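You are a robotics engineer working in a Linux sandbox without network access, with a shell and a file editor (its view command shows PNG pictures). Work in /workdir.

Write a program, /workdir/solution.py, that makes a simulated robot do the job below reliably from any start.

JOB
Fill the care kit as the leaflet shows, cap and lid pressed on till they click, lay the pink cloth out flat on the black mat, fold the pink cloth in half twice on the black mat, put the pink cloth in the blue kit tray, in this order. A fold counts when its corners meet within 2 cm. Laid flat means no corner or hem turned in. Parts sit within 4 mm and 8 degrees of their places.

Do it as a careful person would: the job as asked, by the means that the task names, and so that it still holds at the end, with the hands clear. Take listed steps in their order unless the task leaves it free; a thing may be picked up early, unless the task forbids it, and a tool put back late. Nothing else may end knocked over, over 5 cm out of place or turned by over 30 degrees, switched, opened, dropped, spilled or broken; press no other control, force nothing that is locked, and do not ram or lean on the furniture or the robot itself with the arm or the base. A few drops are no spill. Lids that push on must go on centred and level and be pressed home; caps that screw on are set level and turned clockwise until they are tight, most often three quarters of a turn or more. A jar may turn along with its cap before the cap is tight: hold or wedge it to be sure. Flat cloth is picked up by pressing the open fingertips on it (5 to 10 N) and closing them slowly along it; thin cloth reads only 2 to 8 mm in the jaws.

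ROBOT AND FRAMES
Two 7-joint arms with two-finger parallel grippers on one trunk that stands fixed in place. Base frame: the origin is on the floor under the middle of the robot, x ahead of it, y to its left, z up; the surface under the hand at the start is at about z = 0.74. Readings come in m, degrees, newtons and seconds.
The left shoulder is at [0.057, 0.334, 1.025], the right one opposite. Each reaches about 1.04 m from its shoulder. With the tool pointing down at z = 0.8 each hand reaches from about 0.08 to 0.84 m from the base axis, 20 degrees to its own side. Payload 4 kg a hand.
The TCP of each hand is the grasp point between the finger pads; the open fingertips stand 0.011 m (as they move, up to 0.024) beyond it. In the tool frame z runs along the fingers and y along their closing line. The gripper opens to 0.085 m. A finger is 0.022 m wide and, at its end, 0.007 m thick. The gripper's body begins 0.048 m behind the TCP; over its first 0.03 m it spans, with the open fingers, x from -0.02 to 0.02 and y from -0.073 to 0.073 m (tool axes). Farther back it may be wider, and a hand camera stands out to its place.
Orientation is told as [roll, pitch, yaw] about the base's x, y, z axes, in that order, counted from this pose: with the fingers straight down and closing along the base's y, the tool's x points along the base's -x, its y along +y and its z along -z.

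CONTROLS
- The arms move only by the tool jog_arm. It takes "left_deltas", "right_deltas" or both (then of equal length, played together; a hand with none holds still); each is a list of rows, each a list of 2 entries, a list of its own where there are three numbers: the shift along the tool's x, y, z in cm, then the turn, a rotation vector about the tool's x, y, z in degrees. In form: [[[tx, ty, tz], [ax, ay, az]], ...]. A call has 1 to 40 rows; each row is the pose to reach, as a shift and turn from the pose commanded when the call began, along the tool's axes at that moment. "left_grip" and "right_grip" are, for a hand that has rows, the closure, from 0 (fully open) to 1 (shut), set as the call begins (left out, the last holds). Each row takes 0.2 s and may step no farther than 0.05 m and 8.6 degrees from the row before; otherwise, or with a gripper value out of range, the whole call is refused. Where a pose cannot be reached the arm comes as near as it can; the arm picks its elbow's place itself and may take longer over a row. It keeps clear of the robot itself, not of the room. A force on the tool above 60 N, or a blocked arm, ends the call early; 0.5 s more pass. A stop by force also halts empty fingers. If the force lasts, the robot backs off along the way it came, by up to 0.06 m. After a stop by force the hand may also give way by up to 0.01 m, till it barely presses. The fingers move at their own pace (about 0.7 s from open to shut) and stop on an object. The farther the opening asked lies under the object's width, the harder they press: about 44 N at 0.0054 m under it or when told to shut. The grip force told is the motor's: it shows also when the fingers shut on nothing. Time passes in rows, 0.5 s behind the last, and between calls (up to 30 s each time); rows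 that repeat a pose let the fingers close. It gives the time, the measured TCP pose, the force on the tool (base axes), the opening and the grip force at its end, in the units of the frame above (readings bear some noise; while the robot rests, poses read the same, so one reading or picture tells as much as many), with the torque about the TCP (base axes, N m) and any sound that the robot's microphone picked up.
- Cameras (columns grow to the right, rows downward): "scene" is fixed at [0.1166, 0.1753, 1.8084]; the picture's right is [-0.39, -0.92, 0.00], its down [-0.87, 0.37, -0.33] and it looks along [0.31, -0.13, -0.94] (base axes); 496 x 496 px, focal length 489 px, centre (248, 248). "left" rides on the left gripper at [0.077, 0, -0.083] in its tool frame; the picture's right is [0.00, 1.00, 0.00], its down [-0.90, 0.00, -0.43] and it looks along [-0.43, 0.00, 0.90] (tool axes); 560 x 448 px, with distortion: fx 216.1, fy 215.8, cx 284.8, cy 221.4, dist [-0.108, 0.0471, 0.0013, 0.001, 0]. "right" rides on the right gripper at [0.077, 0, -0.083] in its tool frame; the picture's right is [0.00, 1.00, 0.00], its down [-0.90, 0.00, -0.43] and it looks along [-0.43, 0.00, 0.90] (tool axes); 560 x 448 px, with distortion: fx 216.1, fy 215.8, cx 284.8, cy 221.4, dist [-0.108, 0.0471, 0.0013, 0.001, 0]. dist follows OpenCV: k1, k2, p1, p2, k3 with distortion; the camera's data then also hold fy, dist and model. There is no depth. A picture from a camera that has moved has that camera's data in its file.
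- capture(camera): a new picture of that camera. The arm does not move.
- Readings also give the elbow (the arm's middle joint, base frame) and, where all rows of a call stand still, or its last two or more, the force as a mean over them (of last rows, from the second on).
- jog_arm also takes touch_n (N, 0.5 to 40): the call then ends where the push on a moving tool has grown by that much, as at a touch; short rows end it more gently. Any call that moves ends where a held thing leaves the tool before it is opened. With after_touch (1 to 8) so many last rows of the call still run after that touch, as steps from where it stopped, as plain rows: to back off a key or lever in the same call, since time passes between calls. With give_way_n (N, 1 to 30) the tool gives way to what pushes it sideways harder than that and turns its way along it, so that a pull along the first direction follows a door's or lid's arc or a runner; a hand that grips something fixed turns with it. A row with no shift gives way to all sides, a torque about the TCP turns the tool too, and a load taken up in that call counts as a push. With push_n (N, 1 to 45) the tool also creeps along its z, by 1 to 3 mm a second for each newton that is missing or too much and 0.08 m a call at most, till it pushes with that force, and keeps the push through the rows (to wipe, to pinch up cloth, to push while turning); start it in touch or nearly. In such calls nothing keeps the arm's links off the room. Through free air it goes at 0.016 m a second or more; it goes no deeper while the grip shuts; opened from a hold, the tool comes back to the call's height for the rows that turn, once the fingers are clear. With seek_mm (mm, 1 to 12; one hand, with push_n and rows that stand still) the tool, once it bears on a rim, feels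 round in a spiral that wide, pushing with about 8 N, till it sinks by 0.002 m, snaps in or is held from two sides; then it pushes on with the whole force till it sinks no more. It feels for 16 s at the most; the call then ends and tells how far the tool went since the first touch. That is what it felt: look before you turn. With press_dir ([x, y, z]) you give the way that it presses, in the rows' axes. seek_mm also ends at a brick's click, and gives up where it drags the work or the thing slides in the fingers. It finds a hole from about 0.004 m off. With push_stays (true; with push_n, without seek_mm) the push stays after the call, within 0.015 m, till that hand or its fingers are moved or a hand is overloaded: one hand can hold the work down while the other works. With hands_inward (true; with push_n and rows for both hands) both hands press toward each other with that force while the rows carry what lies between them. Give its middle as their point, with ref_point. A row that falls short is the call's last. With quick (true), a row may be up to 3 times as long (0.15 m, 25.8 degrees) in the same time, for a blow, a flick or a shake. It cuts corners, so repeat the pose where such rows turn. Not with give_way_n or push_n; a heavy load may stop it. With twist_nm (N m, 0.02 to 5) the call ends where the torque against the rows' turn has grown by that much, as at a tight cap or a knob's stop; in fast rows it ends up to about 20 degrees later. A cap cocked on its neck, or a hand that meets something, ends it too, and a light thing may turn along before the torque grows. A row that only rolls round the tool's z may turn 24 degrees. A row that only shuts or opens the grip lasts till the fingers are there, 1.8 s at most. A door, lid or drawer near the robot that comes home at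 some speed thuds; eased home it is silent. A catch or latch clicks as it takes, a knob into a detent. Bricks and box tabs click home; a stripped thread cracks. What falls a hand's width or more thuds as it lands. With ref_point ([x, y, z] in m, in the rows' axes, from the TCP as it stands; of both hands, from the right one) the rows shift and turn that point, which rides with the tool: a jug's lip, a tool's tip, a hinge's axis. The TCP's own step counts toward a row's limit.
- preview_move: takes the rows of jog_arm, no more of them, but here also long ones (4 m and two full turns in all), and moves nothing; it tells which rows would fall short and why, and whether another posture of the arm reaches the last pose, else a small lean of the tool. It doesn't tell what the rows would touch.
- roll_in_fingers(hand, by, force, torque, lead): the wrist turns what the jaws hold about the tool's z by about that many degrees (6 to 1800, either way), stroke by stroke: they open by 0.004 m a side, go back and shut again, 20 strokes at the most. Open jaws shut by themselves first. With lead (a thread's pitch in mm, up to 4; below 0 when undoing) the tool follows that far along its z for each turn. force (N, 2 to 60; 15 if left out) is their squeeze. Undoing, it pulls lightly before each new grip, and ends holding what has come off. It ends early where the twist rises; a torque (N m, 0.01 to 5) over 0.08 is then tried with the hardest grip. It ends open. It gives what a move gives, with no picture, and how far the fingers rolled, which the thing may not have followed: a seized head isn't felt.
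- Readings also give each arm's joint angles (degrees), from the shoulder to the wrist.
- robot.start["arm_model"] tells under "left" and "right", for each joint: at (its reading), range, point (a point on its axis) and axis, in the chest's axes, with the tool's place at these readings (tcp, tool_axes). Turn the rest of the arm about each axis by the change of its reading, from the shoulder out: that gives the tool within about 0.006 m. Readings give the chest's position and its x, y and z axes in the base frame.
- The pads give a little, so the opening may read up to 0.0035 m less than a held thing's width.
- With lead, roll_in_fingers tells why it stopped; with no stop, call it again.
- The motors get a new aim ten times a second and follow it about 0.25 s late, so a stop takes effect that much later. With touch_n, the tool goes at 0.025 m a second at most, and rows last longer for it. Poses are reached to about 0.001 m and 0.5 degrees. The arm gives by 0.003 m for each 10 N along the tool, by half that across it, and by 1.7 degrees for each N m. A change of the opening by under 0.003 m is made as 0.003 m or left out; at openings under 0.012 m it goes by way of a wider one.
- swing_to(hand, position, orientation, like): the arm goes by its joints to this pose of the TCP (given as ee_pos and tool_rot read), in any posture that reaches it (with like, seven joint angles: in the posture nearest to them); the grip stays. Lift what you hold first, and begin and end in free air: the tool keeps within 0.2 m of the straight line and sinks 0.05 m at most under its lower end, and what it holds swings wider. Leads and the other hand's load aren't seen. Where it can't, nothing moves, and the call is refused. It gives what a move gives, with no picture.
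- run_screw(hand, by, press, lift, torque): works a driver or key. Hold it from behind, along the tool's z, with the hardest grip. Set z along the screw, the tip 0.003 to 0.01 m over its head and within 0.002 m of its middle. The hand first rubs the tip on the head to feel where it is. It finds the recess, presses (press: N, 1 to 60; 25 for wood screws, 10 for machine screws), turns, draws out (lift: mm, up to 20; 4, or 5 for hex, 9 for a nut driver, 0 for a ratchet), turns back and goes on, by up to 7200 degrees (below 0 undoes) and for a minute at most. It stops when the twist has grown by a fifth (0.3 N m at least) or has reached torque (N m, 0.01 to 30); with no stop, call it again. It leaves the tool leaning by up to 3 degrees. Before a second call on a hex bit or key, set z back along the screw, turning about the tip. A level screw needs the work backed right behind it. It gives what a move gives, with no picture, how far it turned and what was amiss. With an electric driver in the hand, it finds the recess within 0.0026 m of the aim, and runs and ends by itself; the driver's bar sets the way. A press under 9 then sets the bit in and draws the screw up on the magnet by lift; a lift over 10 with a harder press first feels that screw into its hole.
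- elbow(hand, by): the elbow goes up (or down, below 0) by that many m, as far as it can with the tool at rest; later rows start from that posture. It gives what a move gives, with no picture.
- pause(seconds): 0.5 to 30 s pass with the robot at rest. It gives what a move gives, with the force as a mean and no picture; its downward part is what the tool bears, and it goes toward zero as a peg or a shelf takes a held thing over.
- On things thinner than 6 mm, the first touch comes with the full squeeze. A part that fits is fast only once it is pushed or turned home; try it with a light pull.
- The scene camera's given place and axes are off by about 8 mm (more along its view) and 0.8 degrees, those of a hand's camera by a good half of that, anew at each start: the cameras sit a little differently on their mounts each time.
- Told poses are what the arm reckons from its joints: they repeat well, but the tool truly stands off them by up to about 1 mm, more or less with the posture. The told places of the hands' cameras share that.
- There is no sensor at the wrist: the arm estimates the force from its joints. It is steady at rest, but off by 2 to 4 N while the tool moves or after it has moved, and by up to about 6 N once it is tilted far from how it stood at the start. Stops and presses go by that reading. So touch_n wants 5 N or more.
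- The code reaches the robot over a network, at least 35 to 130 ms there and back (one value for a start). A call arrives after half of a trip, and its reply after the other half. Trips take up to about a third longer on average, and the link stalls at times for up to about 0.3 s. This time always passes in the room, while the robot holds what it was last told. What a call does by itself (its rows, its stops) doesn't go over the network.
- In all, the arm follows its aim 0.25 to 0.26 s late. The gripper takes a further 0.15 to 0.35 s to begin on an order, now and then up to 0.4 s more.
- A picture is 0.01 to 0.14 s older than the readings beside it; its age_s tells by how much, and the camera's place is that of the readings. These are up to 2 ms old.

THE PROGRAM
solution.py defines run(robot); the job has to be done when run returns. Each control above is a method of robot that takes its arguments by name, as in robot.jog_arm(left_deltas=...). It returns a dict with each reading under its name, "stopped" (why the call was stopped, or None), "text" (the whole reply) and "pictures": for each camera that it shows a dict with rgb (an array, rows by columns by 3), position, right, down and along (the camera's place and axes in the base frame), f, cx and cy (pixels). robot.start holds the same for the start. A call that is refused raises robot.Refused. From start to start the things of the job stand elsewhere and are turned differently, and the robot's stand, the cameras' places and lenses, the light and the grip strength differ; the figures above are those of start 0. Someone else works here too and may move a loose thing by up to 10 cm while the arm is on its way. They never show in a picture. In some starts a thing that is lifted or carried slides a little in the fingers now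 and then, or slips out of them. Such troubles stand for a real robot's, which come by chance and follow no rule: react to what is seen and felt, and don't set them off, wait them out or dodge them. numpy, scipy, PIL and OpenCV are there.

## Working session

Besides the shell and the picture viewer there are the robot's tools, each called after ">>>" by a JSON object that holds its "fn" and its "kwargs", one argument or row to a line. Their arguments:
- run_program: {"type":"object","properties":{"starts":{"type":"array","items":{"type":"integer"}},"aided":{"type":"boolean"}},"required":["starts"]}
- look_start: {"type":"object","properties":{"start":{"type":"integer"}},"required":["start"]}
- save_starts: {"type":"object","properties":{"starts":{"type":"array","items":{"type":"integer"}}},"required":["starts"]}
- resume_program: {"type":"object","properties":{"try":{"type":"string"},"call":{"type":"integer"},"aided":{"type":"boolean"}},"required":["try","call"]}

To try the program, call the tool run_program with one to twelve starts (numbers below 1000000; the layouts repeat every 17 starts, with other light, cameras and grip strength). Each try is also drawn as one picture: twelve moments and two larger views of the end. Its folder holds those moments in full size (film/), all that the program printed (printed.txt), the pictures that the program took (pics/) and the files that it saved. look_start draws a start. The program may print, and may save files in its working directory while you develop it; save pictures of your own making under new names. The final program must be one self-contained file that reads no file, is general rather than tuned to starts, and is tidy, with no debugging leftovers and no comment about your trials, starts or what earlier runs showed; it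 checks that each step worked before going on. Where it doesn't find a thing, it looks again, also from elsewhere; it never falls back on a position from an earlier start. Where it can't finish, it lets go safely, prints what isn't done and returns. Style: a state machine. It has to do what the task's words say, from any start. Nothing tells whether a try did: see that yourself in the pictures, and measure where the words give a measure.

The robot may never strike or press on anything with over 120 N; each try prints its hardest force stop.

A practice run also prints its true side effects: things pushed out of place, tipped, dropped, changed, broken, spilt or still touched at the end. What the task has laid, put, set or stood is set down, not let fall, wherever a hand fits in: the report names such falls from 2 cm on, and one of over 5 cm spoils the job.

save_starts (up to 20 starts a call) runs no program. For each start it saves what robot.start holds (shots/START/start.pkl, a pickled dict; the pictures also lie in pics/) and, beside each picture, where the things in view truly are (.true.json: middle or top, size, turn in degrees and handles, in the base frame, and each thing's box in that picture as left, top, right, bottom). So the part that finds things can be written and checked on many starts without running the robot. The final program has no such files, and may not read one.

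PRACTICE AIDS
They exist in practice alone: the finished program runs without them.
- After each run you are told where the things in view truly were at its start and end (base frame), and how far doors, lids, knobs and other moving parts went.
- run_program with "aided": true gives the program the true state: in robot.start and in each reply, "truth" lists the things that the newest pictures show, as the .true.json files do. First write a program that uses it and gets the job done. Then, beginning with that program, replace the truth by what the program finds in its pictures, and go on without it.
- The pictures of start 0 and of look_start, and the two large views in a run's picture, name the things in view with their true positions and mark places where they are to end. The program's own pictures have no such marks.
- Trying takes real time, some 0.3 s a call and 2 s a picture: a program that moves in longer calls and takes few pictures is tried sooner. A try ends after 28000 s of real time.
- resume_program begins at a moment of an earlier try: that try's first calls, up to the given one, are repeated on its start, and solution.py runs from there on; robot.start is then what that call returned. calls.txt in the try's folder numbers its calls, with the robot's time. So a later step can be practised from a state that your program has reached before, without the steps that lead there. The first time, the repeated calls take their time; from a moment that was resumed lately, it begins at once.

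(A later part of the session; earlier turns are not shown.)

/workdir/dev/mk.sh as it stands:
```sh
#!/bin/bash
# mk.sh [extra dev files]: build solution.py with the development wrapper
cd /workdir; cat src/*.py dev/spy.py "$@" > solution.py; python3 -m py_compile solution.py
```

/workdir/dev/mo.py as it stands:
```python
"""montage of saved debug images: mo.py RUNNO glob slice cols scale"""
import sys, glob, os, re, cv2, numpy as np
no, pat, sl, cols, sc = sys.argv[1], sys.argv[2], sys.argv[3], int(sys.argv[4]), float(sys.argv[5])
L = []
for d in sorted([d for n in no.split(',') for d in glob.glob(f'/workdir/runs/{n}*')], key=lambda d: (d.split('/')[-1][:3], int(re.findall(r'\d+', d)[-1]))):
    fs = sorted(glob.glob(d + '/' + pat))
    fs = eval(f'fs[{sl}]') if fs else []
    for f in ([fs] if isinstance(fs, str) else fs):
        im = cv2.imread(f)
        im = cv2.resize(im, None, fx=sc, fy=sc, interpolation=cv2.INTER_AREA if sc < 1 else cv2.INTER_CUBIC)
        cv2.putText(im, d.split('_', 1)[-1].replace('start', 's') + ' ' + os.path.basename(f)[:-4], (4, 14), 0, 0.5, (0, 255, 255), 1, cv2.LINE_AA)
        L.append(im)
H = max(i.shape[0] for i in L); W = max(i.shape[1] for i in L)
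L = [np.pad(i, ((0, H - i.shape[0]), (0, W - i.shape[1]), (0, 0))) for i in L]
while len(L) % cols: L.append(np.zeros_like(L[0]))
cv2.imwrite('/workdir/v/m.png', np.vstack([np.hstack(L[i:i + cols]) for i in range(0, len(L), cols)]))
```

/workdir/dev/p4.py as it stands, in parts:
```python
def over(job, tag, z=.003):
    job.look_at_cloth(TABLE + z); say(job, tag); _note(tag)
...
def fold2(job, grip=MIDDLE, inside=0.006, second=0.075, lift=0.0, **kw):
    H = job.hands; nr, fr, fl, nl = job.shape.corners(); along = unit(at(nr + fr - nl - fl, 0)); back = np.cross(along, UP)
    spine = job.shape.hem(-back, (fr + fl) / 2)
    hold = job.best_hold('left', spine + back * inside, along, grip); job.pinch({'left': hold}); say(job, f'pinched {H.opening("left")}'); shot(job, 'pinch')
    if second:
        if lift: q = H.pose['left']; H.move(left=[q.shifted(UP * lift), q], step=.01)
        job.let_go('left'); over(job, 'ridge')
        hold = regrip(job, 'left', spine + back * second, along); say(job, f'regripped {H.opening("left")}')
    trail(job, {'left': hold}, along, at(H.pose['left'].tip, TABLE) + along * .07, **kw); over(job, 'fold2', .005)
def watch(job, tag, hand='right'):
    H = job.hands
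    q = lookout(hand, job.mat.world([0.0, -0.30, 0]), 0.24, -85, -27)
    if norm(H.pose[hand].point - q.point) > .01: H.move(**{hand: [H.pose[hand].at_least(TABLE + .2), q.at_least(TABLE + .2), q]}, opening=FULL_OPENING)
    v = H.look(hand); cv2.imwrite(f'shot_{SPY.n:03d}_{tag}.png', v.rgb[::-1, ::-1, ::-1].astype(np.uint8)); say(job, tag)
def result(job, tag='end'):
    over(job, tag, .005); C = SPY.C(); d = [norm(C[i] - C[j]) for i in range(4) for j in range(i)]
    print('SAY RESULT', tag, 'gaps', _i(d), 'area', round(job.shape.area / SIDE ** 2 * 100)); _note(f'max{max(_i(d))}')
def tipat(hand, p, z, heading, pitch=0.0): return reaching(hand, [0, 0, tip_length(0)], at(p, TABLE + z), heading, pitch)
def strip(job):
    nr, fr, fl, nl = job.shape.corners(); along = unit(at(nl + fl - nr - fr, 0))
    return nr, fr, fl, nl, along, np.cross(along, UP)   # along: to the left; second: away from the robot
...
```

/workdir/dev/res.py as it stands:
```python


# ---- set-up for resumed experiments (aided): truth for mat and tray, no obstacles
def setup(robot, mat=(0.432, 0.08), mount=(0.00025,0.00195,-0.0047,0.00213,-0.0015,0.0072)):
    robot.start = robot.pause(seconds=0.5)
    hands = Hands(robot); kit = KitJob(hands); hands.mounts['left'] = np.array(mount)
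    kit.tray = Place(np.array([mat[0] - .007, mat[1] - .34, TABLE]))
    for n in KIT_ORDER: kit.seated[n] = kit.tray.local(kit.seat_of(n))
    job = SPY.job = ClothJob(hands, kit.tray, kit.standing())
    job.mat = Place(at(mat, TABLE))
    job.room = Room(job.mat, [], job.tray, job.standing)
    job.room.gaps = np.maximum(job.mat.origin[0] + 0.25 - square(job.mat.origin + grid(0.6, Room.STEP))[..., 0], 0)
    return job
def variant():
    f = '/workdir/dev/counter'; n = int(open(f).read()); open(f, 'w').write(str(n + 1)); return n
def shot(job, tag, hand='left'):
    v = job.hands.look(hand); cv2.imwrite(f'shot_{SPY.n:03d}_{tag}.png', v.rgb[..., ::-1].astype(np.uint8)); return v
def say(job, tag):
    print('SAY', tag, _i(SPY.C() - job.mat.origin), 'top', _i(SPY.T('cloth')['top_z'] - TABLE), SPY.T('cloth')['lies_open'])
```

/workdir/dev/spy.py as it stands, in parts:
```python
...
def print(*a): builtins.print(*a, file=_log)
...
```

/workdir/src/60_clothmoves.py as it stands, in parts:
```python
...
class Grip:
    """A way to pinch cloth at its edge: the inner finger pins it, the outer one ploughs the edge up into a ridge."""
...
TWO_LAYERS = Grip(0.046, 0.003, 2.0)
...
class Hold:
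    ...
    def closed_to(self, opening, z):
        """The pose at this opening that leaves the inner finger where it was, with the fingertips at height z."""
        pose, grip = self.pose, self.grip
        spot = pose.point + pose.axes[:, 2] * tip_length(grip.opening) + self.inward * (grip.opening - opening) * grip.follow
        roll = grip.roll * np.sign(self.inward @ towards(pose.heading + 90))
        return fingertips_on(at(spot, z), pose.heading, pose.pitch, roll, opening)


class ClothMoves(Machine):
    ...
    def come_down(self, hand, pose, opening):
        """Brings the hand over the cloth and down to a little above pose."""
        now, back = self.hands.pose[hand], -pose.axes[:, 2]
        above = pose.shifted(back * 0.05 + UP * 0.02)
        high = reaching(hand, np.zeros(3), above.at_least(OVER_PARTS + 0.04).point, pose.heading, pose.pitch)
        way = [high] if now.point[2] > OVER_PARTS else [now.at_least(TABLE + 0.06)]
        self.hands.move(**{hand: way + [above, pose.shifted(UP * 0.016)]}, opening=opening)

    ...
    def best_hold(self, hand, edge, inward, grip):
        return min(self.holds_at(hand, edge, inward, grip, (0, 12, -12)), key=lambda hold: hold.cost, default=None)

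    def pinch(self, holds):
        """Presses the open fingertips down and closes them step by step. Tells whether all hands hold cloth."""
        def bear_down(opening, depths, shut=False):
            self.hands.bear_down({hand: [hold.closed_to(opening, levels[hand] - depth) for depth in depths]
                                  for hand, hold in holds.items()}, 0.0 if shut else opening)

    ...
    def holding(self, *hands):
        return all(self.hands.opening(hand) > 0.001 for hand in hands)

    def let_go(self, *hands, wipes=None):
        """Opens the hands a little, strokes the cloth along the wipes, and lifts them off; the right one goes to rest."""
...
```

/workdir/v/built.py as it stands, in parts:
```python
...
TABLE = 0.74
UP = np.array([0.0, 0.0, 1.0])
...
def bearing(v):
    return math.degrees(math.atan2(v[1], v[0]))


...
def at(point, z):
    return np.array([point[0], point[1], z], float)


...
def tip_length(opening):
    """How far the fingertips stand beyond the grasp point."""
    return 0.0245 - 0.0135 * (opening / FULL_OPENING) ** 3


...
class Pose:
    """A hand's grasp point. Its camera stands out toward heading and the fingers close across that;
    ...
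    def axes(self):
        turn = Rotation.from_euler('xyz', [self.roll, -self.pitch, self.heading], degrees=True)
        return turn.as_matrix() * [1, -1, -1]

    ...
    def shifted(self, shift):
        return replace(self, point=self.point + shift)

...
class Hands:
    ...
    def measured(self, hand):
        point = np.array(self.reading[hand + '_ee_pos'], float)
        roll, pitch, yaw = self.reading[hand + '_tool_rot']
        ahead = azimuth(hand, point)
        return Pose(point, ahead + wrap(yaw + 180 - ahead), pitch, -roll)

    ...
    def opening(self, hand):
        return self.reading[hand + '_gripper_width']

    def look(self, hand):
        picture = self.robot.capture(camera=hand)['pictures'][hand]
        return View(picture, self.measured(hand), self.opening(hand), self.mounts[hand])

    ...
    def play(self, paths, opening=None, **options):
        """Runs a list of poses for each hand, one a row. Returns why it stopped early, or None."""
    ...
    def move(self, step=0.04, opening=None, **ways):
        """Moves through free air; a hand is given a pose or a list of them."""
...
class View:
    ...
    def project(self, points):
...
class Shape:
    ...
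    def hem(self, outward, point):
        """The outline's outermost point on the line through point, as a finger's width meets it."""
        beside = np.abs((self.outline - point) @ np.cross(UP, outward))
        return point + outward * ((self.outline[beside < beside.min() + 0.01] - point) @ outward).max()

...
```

View /workdir/v/m.png

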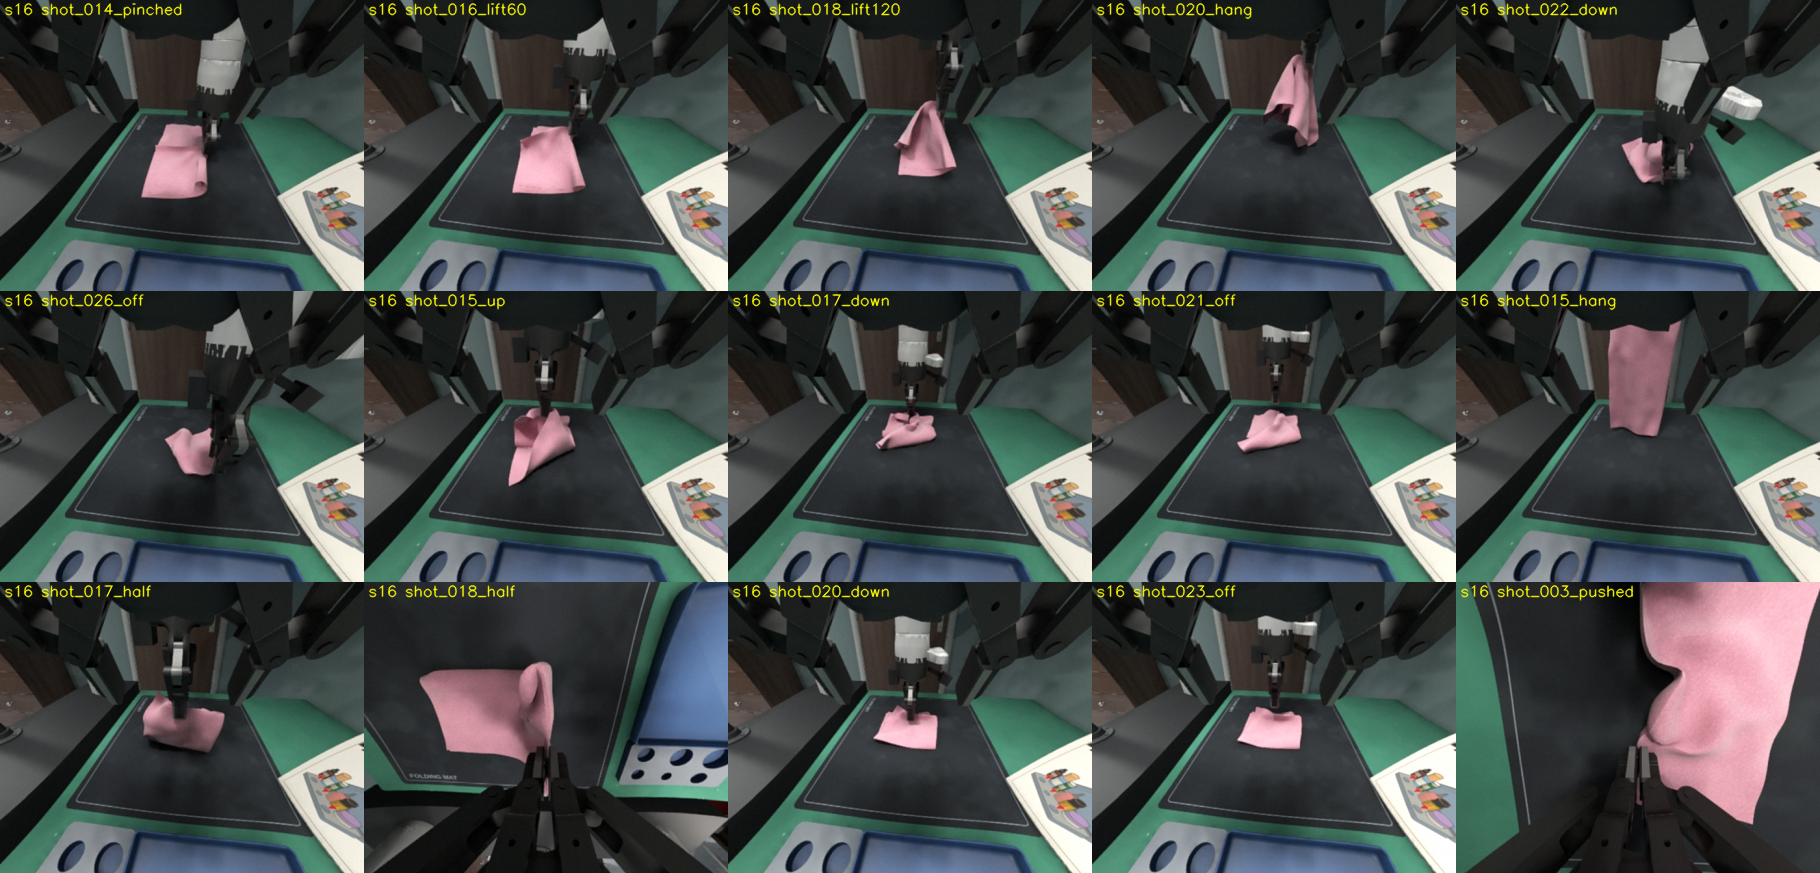

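```bash
cd /workdir && cat >> dev/p4.py <<'E'
def close_up(job, tag, hand='left'):
    v = job.hands.look(hand); q = job.hands.pose[hand]
    u, w = v.project(q.point + q.axes[:, 2] * .02).astype(int)
    cv2.imwrite(f'cu_{SPY.n:03d}_{tag}.png', cv2.resize(v.rgb[w - 70:w + 40, u - 85:u + 85, ::-1].astype(np.uint8), None, fx=2, fy=2, interpolation=cv2.INTER_CUBIC))
def pinch2(job, hold, rolls, depth=.004, film=True, hand='left', step=.006):
    """rolls: list of (ploughed mm, roll)"""
    H = job.hands; w = hold.grip.opening; level = TABLE
    def pose(o, z):
        r = np.interp((w - o) * 1000, *zip(*rolls)); return replace(hold, grip=replace(hold.grip, roll=r)).closed_to(o, z)
    job.come_down(hand, pose(w, TABLE), w)
    H.bear_down({hand: [pose(w, TABLE - d) for d in (-0.009, -0.003, 0.002, 0.005, 0.005)]}, w)
    level += H.measured(hand).point[2] - pose(w, TABLE).point[2]
    film and close_up(job, 'down')
    for k, o in enumerate(np.arange(w - step, 0.0115, -step)):
        H.bear_down({hand: [pose(o, level - depth)] * 2}, o); film and k % film == film - 1 and close_up(job, f'{o*1000:.0f}')
    H.bear_down({hand: [pose(.004, level - .002)] * 3}, 0.0); H.bear_down({hand: [pose(.004, level + .003)] * 2}, 0.0); film and close_up(job, 'shut')
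def try_end(job, side, grip, rolls, where=.5, **kw):
    H = job.hands; over(job, 'before'); nr, fr, fl, nl, along, far = strip(job); n, f = (nl, fl) if side > 0 else (nr, fr)
    hold = job.best_hold('left', job.shape.hem(side * along, n + (f - n) * where), -side * along, grip)
    pinch2(job, hold, rolls, **kw); say(job, f'pinched {H.opening("left")}')
    q = H.pose['left']; H.move(left=q.shifted(UP * .08 - side * along * .02), step=.015); close_up(job, 'lift'); say(job, f'lifted {H.opening("left")}')
    H.move(left=q.shifted(UP * .002), step=.015); job.let_go('left', wipes={'left': side * along * .012})
FLEX = [(0, 2), (12, 2), (18, -8), (24, -16), (60, -16)]
E
cat > dev/e24.py <<'E'
def _run(robot):
    job = setup(robot); v = variant(); print('SAY variant', v)
    g, rolls, kw = [(TWO_LAYERS, [(0, 2), (99, 2)], dict(film=1)), (Grip(.064, .003, 1), [(0, 1.3), (99, 1.3)], dict(film=2)), (Grip(.05, .003, 2), FLEX, dict(film=1))][v]
    try_end(job, -1, g, rolls, **kw); try_end(job, 1, g, rolls, **kw); over(job, 'after')
E
echo 0 > dev/counter; dev/mk.sh dev/res.py dev/p4.py dev/e24.py
```

```text
(no output)
```

>>> {"fn": "resume_program", "kwargs": {
  "try": "052_start16",
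  "call": 101,
  "aided": true
}}

```text
start 16: the program ran to its end; ended at 278 s after 51 calls; force stops 0; side effects: none; picture: runs/057_start16/film.png
truly, at the start (base frame, m): blue mist bottle middle [0.272, -0.573, 0.784], turned 11.0 degrees; red dust blower middle [0.515, -0.448, 0.784], turned 177.0 degrees; silver polish tin middle [0.275, -0.458, 0.755], turned -63.0 degrees; brown dropper bottle middle [0.399, -0.407, 0.774], turned 155.0 degrees; green swab tube middle [0.582, -0.399, 0.773], turned -68.0 degrees; yellow port brush middle [0.44, -0.506, 0.77], turned -65.0 degrees; orange pump cap middle [0.391, -0.458, 0.754], turned -70.0 degrees; purple tin lid middle [0.362, -0.528, 0.745], turned 7.0 degrees; pink cloth middle [0.716, 0.1, 0.761], its own corners [[0.788, 0.025, 0.748], [0.738, 0.111, 0.743], [0.696, 0.21, 0.741], [0.672, 0.021, 0.742]], 29% lying open; black mat top [0.432, 0.08, 0.74], turned -90.0 degrees; kit case top [0.472, -0.26, 0.744], turned -90.0 degrees; blue kit tray middle [0.425, -0.26, 0.752], turned -90.0 degrees; pocketed middle frame middle [0.447, -0.675, 0.756], turned -90.0 degrees; care kit leaflet middle [0.731, -0.249, 0.873], turned -84.0 degrees; wide parts rest middle [0.447, -0.725, 0.746], turned -90.0 degrees
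truly, at the end (base frame, m): blue mist bottle middle [0.272, -0.573, 0.784], turned 11.0 degrees; red dust blower middle [0.515, -0.448, 0.784], turned 177.0 degrees; silver polish tin middle [0.275, -0.458, 0.755], turned -63.0 degrees; brown dropper bottle middle [0.399, -0.407, 0.774], turned 155.0 degrees; green swab tube middle [0.582, -0.399, 0.773], turned -68.0 degrees; yellow port brush middle [0.44, -0.506, 0.77], turned -65.0 degrees; orange pump cap middle [0.391, -0.458, 0.754], turned -70.0 degrees; purple tin lid middle [0.362, -0.528, 0.745], turned 7.0 degrees; pink cloth middle [0.415, 0.075, 0.743], its own corners [[0.358, -0.079, 0.741], [0.347, -0.067, 0.741], [0.357, 0.226, 0.741], [0.345, 0.216, 0.751]], 49% lying open; black mat top [0.432, 0.08, 0.74], turned -90.0 degrees; kit case top [0.472, -0.26, 0.744], turned -90.0 degrees; blue kit tray middle [0.425, -0.26, 0.752], turned -90.0 degrees; pocketed middle frame middle [0.447, -0.675, 0.756], turned -90.0 degrees; care kit leaflet middle [0.731, -0.249, 0.873], turned -84.0 degrees; wide parts rest middle [0.447, -0.725, 0.746], turned -90.0 degrees
48 before 47 before 48 after
```

>>> {"fn": "resume_program", "kwargs": {
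  "try": "052_start16",
  "call": 101,
  "aided": true
}}

```text
start 16: the program ran to its end; ended at 288 s after 55 calls; force stops 0; side effects: none; picture: runs/058_start16/film.png
truly, at the start (base frame, m): blue mist bottle middle [0.272, -0.573, 0.784], turned 11.0 degrees; red dust blower middle [0.515, -0.448, 0.784], turned 177.0 degrees; silver polish tin middle [0.275, -0.458, 0.755], turned -63.0 degrees; brown dropper bottle middle [0.399, -0.407, 0.774], turned 155.0 degrees; green swab tube middle [0.582, -0.399, 0.773], turned -68.0 degrees; yellow port brush middle [0.44, -0.506, 0.77], turned -65.0 degrees; orange pump cap middle [0.391, -0.458, 0.754], turned -70.0 degrees; purple tin lid middle [0.362, -0.528, 0.745], turned 7.0 degrees; pink cloth middle [0.716, 0.1, 0.761], its own corners [[0.788, 0.025, 0.748], [0.738, 0.111, 0.743], [0.696, 0.21, 0.741], [0.672, 0.021, 0.742]], 29% lying open; black mat top [0.432, 0.08, 0.74], turned -90.0 degrees; kit case top [0.472, -0.26, 0.744], turned -90.0 degrees; blue kit tray middle [0.425, -0.26, 0.752], turned -90.0 degrees; pocketed middle frame middle [0.447, -0.675, 0.756], turned -90.0 degrees; care kit leaflet middle [0.731, -0.249, 0.873], turned -84.0 degrees; wide parts rest middle [0.447, -0.725, 0.746], turned -90.0 degrees
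truly, at the end (base frame, m): blue mist bottle middle [0.272, -0.573, 0.784], turned 11.0 degrees; red dust blower middle [0.515, -0.448, 0.784], turned 177.0 degrees; silver polish tin middle [0.275, -0.458, 0.755], turned -63.0 degrees; brown dropper bottle middle [0.399, -0.407, 0.774], turned 155.0 degrees; green swab tube middle [0.582, -0.399, 0.773], turned -68.0 degrees; yellow port brush middle [0.44, -0.506, 0.77], turned -65.0 degrees; orange pump cap middle [0.391, -0.458, 0.754], turned -70.0 degrees; purple tin lid middle [0.362, -0.528, 0.745], turned 7.0 degrees; pink cloth middle [0.415, 0.091, 0.746], its own corners [[0.354, -0.051, 0.741], [0.349, -0.044, 0.741], [0.385, 0.204, 0.741], [0.341, 0.183, 0.77]], 41% lying open; black mat top [0.432, 0.08, 0.74], turned -90.0 degrees; kit case top [0.472, -0.26, 0.744], turned -90.0 degrees; blue kit tray middle [0.425, -0.26, 0.752], turned -90.0 degrees; pocketed middle frame middle [0.447, -0.675, 0.756], turned -90.0 degrees; care kit leaflet middle [0.731, -0.249, 0.873], turned -84.0 degrees; wide parts rest middle [0.447, -0.725, 0.746], turned -90.0 degrees
48 before 44 before 39 after
```

>>> {"fn": "resume_program", "kwargs": {
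  "try": "052_start16",
  "call": 101,
  "aided": true
}}

```text
start 16: the program crashed; ended at 232 s after 11 calls; force stops 0; side effects: kit cloth is still touched; picture: runs/059_start16/film.png
truly, at the start (base frame, m): blue mist bottle middle [0.272, -0.573, 0.784], turned 11.0 degrees; red dust blower middle [0.515, -0.448, 0.784], turned 177.0 degrees; silver polish tin middle [0.275, -0.458, 0.755], turned -63.0 degrees; brown dropper bottle middle [0.399, -0.407, 0.774], turned 155.0 degrees; green swab tube middle [0.582, -0.399, 0.773], turned -68.0 degrees; yellow port brush middle [0.44, -0.506, 0.77], turned -65.0 degrees; orange pump cap middle [0.391, -0.458, 0.754], turned -70.0 degrees; purple tin lid middle [0.362, -0.528, 0.745], turned 7.0 degrees; pink cloth middle [0.716, 0.1, 0.761], its own corners [[0.788, 0.025, 0.748], [0.738, 0.111, 0.743], [0.696, 0.21, 0.741], [0.672, 0.021, 0.742]], 29% lying open; black mat top [0.432, 0.08, 0.74], turned -90.0 degrees; kit case top [0.472, -0.26, 0.744], turned -90.0 degrees; blue kit tray middle [0.425, -0.26, 0.752], turned -90.0 degrees; pocketed middle frame middle [0.447, -0.675, 0.756], turned -90.0 degrees; care kit leaflet middle [0.731, -0.249, 0.873], turned -84.0 degrees; wide parts rest middle [0.447, -0.725, 0.746], turned -90.0 degrees
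truly, at the end (base frame, m): blue mist bottle middle [0.272, -0.573, 0.784], turned 11.0 degrees; red dust blower middle [0.515, -0.448, 0.784], turned 177.0 degrees; silver polish tin middle [0.275, -0.458, 0.755], turned -63.0 degrees; brown dropper bottle middle [0.399, -0.407, 0.774], turned 155.0 degrees; green swab tube middle [0.582, -0.399, 0.773], turned -68.0 degrees; yellow port brush middle [0.44, -0.506, 0.77], turned -65.0 degrees; orange pump cap middle [0.391, -0.458, 0.754], turned -70.0 degrees; purple tin lid middle [0.362, -0.528, 0.745], turned 7.0 degrees; pink cloth middle [0.414, 0.072, 0.743], its own corners [[0.351, -0.08, 0.753], [0.345, -0.07, 0.741], [0.358, 0.223, 0.741], [0.344, 0.216, 0.748]], 49% lying open; black mat top [0.432, 0.08, 0.74], turned -90.0 degrees; kit case top [0.472, -0.26, 0.744], turned -90.0 degrees; blue kit tray middle [0.425, -0.26, 0.752], turned -90.0 degrees; care kit leaflet middle [0.731, -0.249, 0.873], turned -84.0 degrees; pocketed middle frame middle [0.447, -0.675, 0.756], turned -90.0 degrees; wide parts rest middle [0.447, -0.725, 0.746], turned -90.0 degrees
Traceback (most recent call last):
  File "solution.py", line 1561, in run
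    try: _run(SPY)
         ~~~~^^^^^
  File "solution.py", line 1684, in _run
    try_end(job, -1, g, rolls, **kw); try_end(job, 1, g, rolls, **kw); over(job, 'after')
    ~~~~~~~^^^^^^^^^^^^^^^^^^^^^^^^^
  File "solution.py", line 1677, in try_end
    pinch2(job, hold, rolls, **kw); say(job, f'pinched {H.opening("left")}')
    ~~~~~~^^^^^^^^^^^^^^^^^^^^^^^^
  File "solution.py", line 1672, in pinch2
    H.bear_down({hand: [pose(o, level - depth)] * 2}, o); film and k % film == film - 1 and close_up(job, f'{o*1000:.0f}')
    ~~~~~~~~~~~^^^^^^^^^^^^^^^^^^^^^^^^^^^^^^^^^^^^^^^^^
  File "solution.py", line 257, in bear_down
    self.play(paths, opening)
    ~~~~~~~~~^^^^^^^^^^^^^^^^
  File "solution.py", line 217, in play
    self.reading = self.robot.jog_arm(**call, **options)
                   ~~~~~~~~~~~~~~~~~~^^^^^^^^^^^^^^^^^^^
  File "solution.py", line 1476, in call
    out = getattr(s.r, name)(**kw); s.n += 1; s.take(out)
Refused: row 1 steps farther than a row can; nothing moved
```

```bash
cd /workdir; grep -h SAY runs/05[7-9]*/log.txt | cut -c1-150; python3 dev/mo.py 057,058,059 'cu*' ':' 8 0.7
```

```text
SAY variant 0
SAY before [[-85, -158, 3], [-88, -150, 1], [-74, 143, 1], [-85, 139, 4]] top 22 0.49
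SAY pinched 0.0021 [[-65, -158, 1], [-81, -143, 1], [-74, 143, 1], [-91, 132, 9]] top 22 0.48
SAY lifted 0.0021 [[-72, -132, 82], [-84, -147, 1], [-74, 143, 1], [-91, 131, 10]] top 101 0.45
SAY before [[-69, -162, 1], [-85, -147, 1], [-74, 143, 1], [-91, 131, 9]] top 22 0.49
SAY pinched 0.0105 [[-72, -161, 1], [-85, -147, 1], [-64, 109, 24], [-54, 89, 55]] top 55 0.45
SAY lifted 0.0105 [[-73, -160, 1], [-85, -147, 1], [-72, 143, 6], [-75, 73, 115]] top 115 0.47
SAY after [[-74, -159, 1], [-85, -147, 1], [-75, 146, 1], [-87, 136, 11]] top 26 0.49
SAY variant 1
SAY before [[-85, -158, 3], [-88, -150, 1], [-74, 143, 1], [-85, 139, 4]] top 22 0.49
SAY pinched 0.0109 [[-63, -144, 1], [-65, -136, 1], [-74, 143, 1], [-87, 137, 7]] top 27 0.44
SAY lifted 0.0028 [[-61, -109, 104], [-70, -109, 81], [-74, 143, 1], [-90, 133, 9]] top 113 0.38
SAY before [[-65, -157, 1], [-74, -149, 1], [-74, 143, 1], [-90, 133, 9]] top 29 0.45
SAY pinched 0.0028 [[-66, -157, 1], [-74, -149, 1], [-40, 101, 17], [-60, 103, 50]] top 50 0.4
SAY lifted 0.0024 [[-75, -145, 1], [-81, -135, 1], [-47, 82, 92], [-67, 82, 126]] top 126 0.36
SAY after [[-78, -131, 1], [-83, -124, 1], [-47, 124, 1], [-91, 103, 30]] top 31 0.41
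SAY variant 2
SAY before [[-85, -158, 3], [-88, -150, 1], [-74, 143, 1], [-85, 139, 4]] top 22 0.49
```

View /workdir/v/m.png

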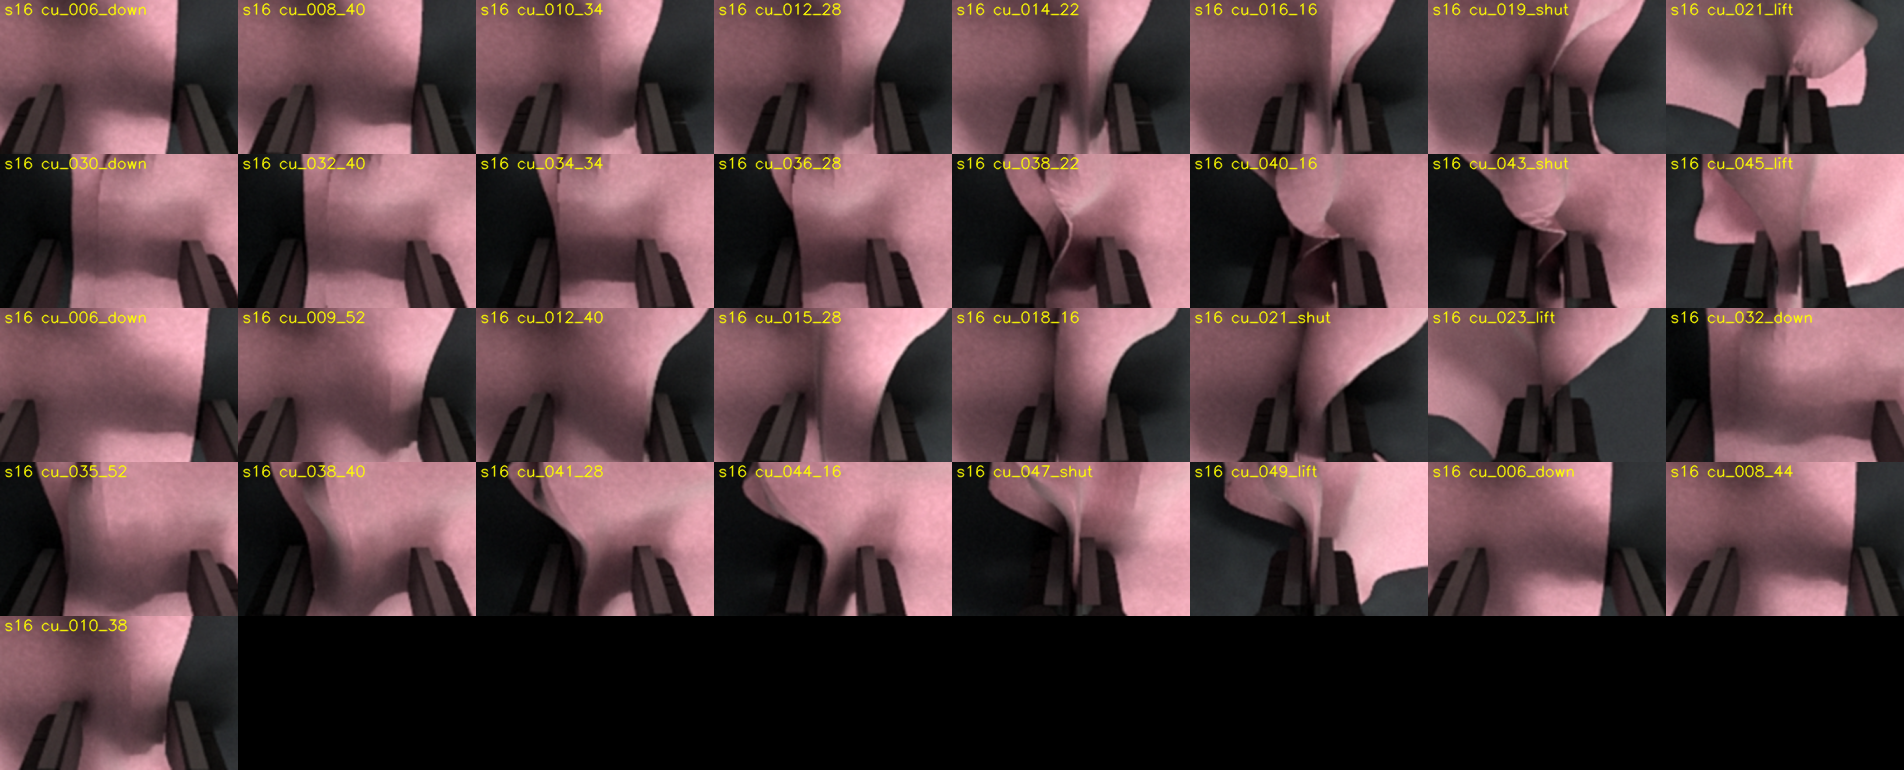

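```bash
cd /workdir
cat >> dev/p4.py <<'E'
SPINE = Grip(0.042, 0.003, 2.0)
def jaw(hand, on_tool, p, heading, roll, pitch=0.0): return Pose(p, heading, pitch, roll).holding(np.array(on_tool), p)
def scoop(job, inset=.07, lift=.07, tilt=45, w=.05, under=.012, lean=20):
    H = job.hands; nr, fr, fl, nl, along, far = strip(job)
    hold = job.best_hold('right', job.shape.hem(far, fl - along * inset), -far, SPINE); job.pinch({'right': hold}); say(job, f'spine {H.opening("right")} {hold.pose.angles}')
    p = at(H.pose['right'].tip, TABLE); hd = hold.pose.heading
    H.move(right=[tipat('right', p - far * .004, .03, hd, lean / 2), tipat('right', p - far * .012, lift, hd, lean)], step=.012); say(job, 'raised')
    e = at((nl + fl) / 2, TABLE); heading = bearing(far); low = [0, -w / 2, tip_length(w)]; z = .007 * math.sin(math.radians(tilt)) + .002
    out = jaw('left', low, e + along * .05 + UP * z, heading, -tilt)
    H.move(left=[out.shifted(UP * .12 + along * .04), out.shifted(UP * .03), out], opening=w); shot(job, 'out')
    H.move(left=out.shifted(-along * (.05 + under)), step=.008); shot(job, 'in'); say(job, 'in')
    H.play({'left': [H.pose['left']] * 4}, 0.0); shot(job, 'shut'); say(job, f'shut {H.opening("left")}')
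    H.move(right=tipat('right', p, .012, hd, lean / 2), step=.012)
    job.let_go('right', wipes={'right': far * .02}); shot(job, 'alone'); watch(job, 'alone')
    return heading, along, far
def slay3(job, heading, along, far, tilt=45, depth=.025):
    H = job.hands; p = at(H.pose['left'].tip, TABLE); T = [0, 0, tip_length(0)]
    def go(pts, step=.02, x=0.0): H.move(left=[jaw('left', T, p + along * y + far * x + UP * z, heading, -r) for y, z, r in pts], step=step)
    go([(-.005, .05, 40), (-.04, .16, 20), (-.06, .29, 0)]); watch(job, 'hang')
    go([(-.02, .285, 0), (-.06, .25, 0), (-.15, .17, 0), (-.19, .125, 0)]); watch(job, 'half'); shot(job, 'half')
    C = SPY.C(); e = C[:2].mean(0) if C[:2, 2].mean() < C[2:, 2].mean() else C[2:].mean(0); y = (e - p) @ along - depth; x = (e - p) @ far + .075
    go([(y - .09, .10, 20), (y - .03, .05, 40), (y, .011, tilt)], x=x); watch(job, 'down'); shot(job, 'down')
    q = H.pose['left']; H.play({'left': [q] * 2}, .012)
    H.move(left=[q.shifted(along * .04), q.shifted(along * .05 + UP * .05)], step=.008); watch(job, 'off'); result(job)
E
cat > dev/e24.py <<'E'
def _run(robot):
    job = setup(robot); v = variant(); print('SAY variant', v)
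    over(job, 'start'); slay3(job, *scoop(job))
E
echo 0 > dev/counter; dev/mk.sh dev/res.py dev/p4.py dev/e24.py
```

```text
(no output)
```

>>> {"fn": "resume_program", "kwargs": {
  "try": "052_start16",
  "call": 101,
  "aided": true
}}

```text
start 16: the program crashed; ended at 227 s after 5 calls; force stops 0; side effects: none; picture: runs/060_start16/film.png
truly, at the start (base frame, m): blue mist bottle middle [0.272, -0.573, 0.784], turned 11.0 degrees; red dust blower middle [0.515, -0.448, 0.784], turned 177.0 degrees; silver polish tin middle [0.275, -0.458, 0.755], turned -63.0 degrees; brown dropper bottle middle [0.399, -0.407, 0.774], turned 155.0 degrees; green swab tube middle [0.582, -0.399, 0.773], turned -68.0 degrees; yellow port brush middle [0.44, -0.506, 0.77], turned -65.0 degrees; orange pump cap middle [0.391, -0.458, 0.754], turned -70.0 degrees; purple tin lid middle [0.362, -0.528, 0.745], turned 7.0 degrees; pink cloth middle [0.716, 0.1, 0.761], its own corners [[0.788, 0.025, 0.748], [0.738, 0.111, 0.743], [0.696, 0.21, 0.741], [0.672, 0.021, 0.742]], 29% lying open; black mat top [0.432, 0.08, 0.74], turned -90.0 degrees; kit case top [0.472, -0.26, 0.744], turned -90.0 degrees; blue kit tray middle [0.425, -0.26, 0.752], turned -90.0 degrees; pocketed middle frame middle [0.447, -0.675, 0.756], turned -90.0 degrees; care kit leaflet middle [0.731, -0.249, 0.873], turned -84.0 degrees; wide parts rest middle [0.447, -0.725, 0.746], turned -90.0 degrees
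truly, at the end (base frame, m): blue mist bottle middle [0.272, -0.573, 0.784], turned 11.0 degrees; red dust blower middle [0.515, -0.448, 0.784], turned 177.0 degrees; silver polish tin middle [0.275, -0.458, 0.755], turned -63.0 degrees; brown dropper bottle middle [0.399, -0.407, 0.774], turned 155.0 degrees; green swab tube middle [0.582, -0.399, 0.773], turned -68.0 degrees; yellow port brush middle [0.44, -0.506, 0.77], turned -65.0 degrees; orange pump cap middle [0.391, -0.458, 0.754], turned -70.0 degrees; purple tin lid middle [0.362, -0.528, 0.745], turned 7.0 degrees; pink cloth middle [0.414, 0.073, 0.743], its own corners [[0.347, -0.078, 0.743], [0.344, -0.07, 0.741], [0.358, 0.223, 0.741], [0.347, 0.219, 0.744]], 49% lying open; black mat top [0.432, 0.08, 0.74], turned -90.0 degrees; kit case top [0.472, -0.26, 0.744], turned -90.0 degrees; blue kit tray middle [0.425, -0.26, 0.752], turned -90.0 degrees; care kit leaflet middle [0.731, -0.249, 0.873], turned -84.0 degrees
Traceback (most recent call last):
  File "solution.py", line 1561, in run
    try: _run(SPY)
         ~~~~^^^^^
  File "solution.py", line 1707, in _run
    over(job, 'start'); slay3(job, *scoop(job))
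                                    ~~~~~^^^^^
  File "solution.py", line 1685, in scoop
    hold = job.best_hold('right', job.shape.hem(far, fl - along * inset), -far, SPINE); job.pinch({'right': hold}); say(job, f'spine {H.opening("right")} {hold.pose.angles}')
                                                                                        ~~~~~~~~~^^^^^^^^^^^^^^^^^
  File "solution.py", line 1496, in g
    out = f(self, *a, **k)
  File "solution.py", line 1162, in pinch
    self.come_down(hand, hold.closed_to(widest, TABLE), widest)
    ~~~~~~~~~~~~~~^^^^^^^^^^^^^^^^^^^^^^^^^^^^^^^^^^^^^^^^^^^^^
  File "solution.py", line 1115, in come_down
    self.hands.move(**{hand: way + [above, pose.shifted(UP * 0.016)]}, opening=opening)
    ~~~~~~~~~~~~~~~^^^^^^^^^^^^^^^^^^^^^^^^^^^^^^^^^^^^^^^^^^^^^^^^^^^^^^^^^^^^^^^^^^^^
  File "solution.py", line 243, in move
    raise Interrupted(stopped)
<run_path>.Interrupted: the hand fell short
```

```bash
cd /workdir; grep -h SAY runs/060*/log.txt | cut -c1-150; python3 dev/mo.py 060 'shot*_*_*' ':' 4 0.8
```

```text
SAY variant 0
SAY start [[-85, -158, 3], [-88, -150, 1], [-74, 143, 1], [-85, 139, 4]] top 22 0.49Traceback (most recent call last):
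  File "/workdir/dev/mo.py", line 13, in <module>
    H = max(i.shape[0] for i in L); W = max(i.shape[1] for i in L)
ValueError: max() iterable argument is empty
```

View /workdir/v/m.png

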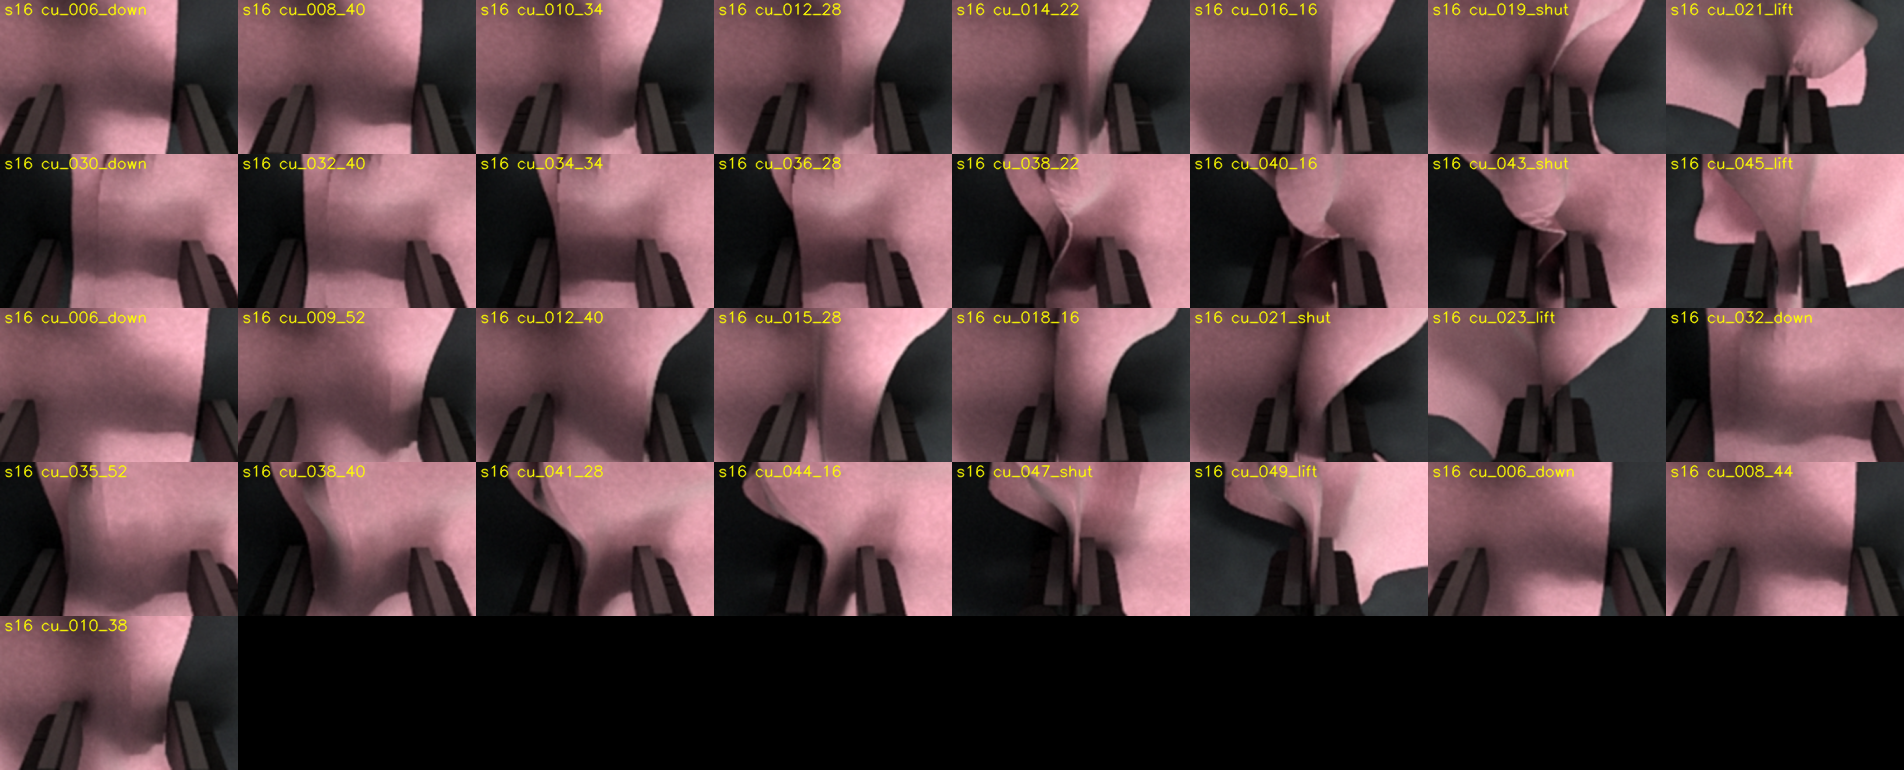

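```bash
cd /workdir && python3 - <<'E'
s=open('dev/p4.py').read()
s=s.replace("""    hold = job.best_hold('right', job.shape.hem(far, fl - along * inset), -far, SPINE)""","""    H.move(left=jaw('left', [0, 0, 0], at((nl + fl) / 2 + along * .16, TABLE + .2), bearing(far), -tilt))
    hold = job.best_hold('right', job.shape.hem(far, fl - along * inset), -far, SPINE)""")
open('dev/p4.py','w').write(s)
E
echo 0 > dev/counter; dev/mk.sh dev/res.py dev/p4.py dev/e24.py; rm v/m.png
```

```text
(no output)
```

>>> {"fn": "resume_program", "kwargs": {
  "try": "052_start16",
  "call": 101,
  "aided": true
}}

```text
start 16: the program ran to its end; ended at 289 s after 41 calls; force stops 0; side effects: none; picture: runs/061_start16/film.png
truly, at the start (base frame, m): blue mist bottle middle [0.272, -0.573, 0.784], turned 11.0 degrees; red dust blower middle [0.515, -0.448, 0.784], turned 177.0 degrees; silver polish tin middle [0.275, -0.458, 0.755], turned -63.0 degrees; brown dropper bottle middle [0.399, -0.407, 0.774], turned 155.0 degrees; green swab tube middle [0.582, -0.399, 0.773], turned -68.0 degrees; yellow port brush middle [0.44, -0.506, 0.77], turned -65.0 degrees; orange pump cap middle [0.391, -0.458, 0.754], turned -70.0 degrees; purple tin lid middle [0.362, -0.528, 0.745], turned 7.0 degrees; pink cloth middle [0.716, 0.1, 0.761], its own corners [[0.788, 0.025, 0.748], [0.738, 0.111, 0.743], [0.696, 0.21, 0.741], [0.672, 0.021, 0.742]], 29% lying open; black mat top [0.432, 0.08, 0.74], turned -90.0 degrees; kit case top [0.472, -0.26, 0.744], turned -90.0 degrees; blue kit tray middle [0.425, -0.26, 0.752], turned -90.0 degrees; pocketed middle frame middle [0.447, -0.675, 0.756], turned -90.0 degrees; care kit leaflet middle [0.731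, -0.249, 0.873], turned -84.0 degrees; wide parts rest middle [0.447, -0.725, 0.746], turned -90.0 degrees
truly, at the end (base frame, m): blue mist bottle middle [0.272, -0.573, 0.784], turned 11.0 degrees; red dust blower middle [0.515, -0.448, 0.784], turned 177.0 degrees; silver polish tin middle [0.275, -0.458, 0.755], turned -63.0 degrees; brown dropper bottle middle [0.399, -0.407, 0.774], turned 155.0 degrees; green swab tube middle [0.582, -0.399, 0.773], turned -68.0 degrees; yellow port brush middle [0.44, -0.506, 0.77], turned -65.0 degrees; orange pump cap middle [0.391, -0.458, 0.754], turned -70.0 degrees; purple tin lid middle [0.362, -0.528, 0.745], turned 7.0 degrees; pink cloth middle [0.412, 0.086, 0.745], its own corners [[0.357, -0.063, 0.744], [0.355, -0.064, 0.741], [0.382, 0.216, 0.741], [0.357, 0.218, 0.741]], 46% lying open; black mat top [0.432, 0.08, 0.74], turned -90.0 degrees; kit case top [0.472, -0.26, 0.744], turned -90.0 degrees; blue kit tray middle [0.425, -0.26, 0.752], turned -90.0 degrees; care kit leaflet middle [0.731, -0.249, 0.873], turned -84.0 degrees
48 start P2.4 43 end max282
```

```bash
cd /workdir; grep -h SAY runs/061*/log.txt | cut -c1-150; python3 dev/mo.py 061 'shot*_*_*' ':' 4 0.8
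```

```text
SAY variant 0
SAY start [[-85, -158, 3], [-88, -150, 1], [-74, 143, 1], [-85, 139, 4]] top 22 0.49
SAY spine 0.0024 [91.44083256  0.          0.        ] [[-82, -156, 3], [-85, -149, 1], [-77, 144, 1], [-87, 138, 11]] top 28 0.45
SAY raised [[-74, -151, 3], [-77, -145, 1], [-71, 147, 1], [-67, 142, 6]] top 102 0.41
SAY in [[-74, -151, 3], [-77, -145, 1], [-48, 133, 1], [-67, 121, 20]] top 102 0.39
SAY shut 0.0 [[-74, -151, 3], [-77, -145, 1], [-47, 133, 1], [-73, 126, 5]] top 102 0.4
SAY alone [[-74, -151, 3], [-77, -145, 1], [-50, 134, 1], [-72, 127, 12]] top 53 0.43
SAY hang [[-74, -151, 3], [-77, -145, 1], [-50, 135, 1], [-68, 130, 3]] top 49 0.43
SAY half [[-74, -151, 3], [-77, -145, 1], [-50, 135, 1], [-68, 130, 3]] top 49 0.43
SAY down [[-74, -151, 3], [-77, -145, 1], [-50, 136, 1], [-77, 132, 1]] top 32 0.44
SAY off [[-75, -143, 4], [-77, -144, 1], [-50, 136, 1], [-75, 138, 1]] top 29 0.46
SAY end [[-75, -143, 4], [-77, -144, 1], [-50, 136, 1], [-75, 138, 1]] top 29 0.46
SAY RESULT end gaps [4, 280, 281, 281, 282, 25] area 43
```

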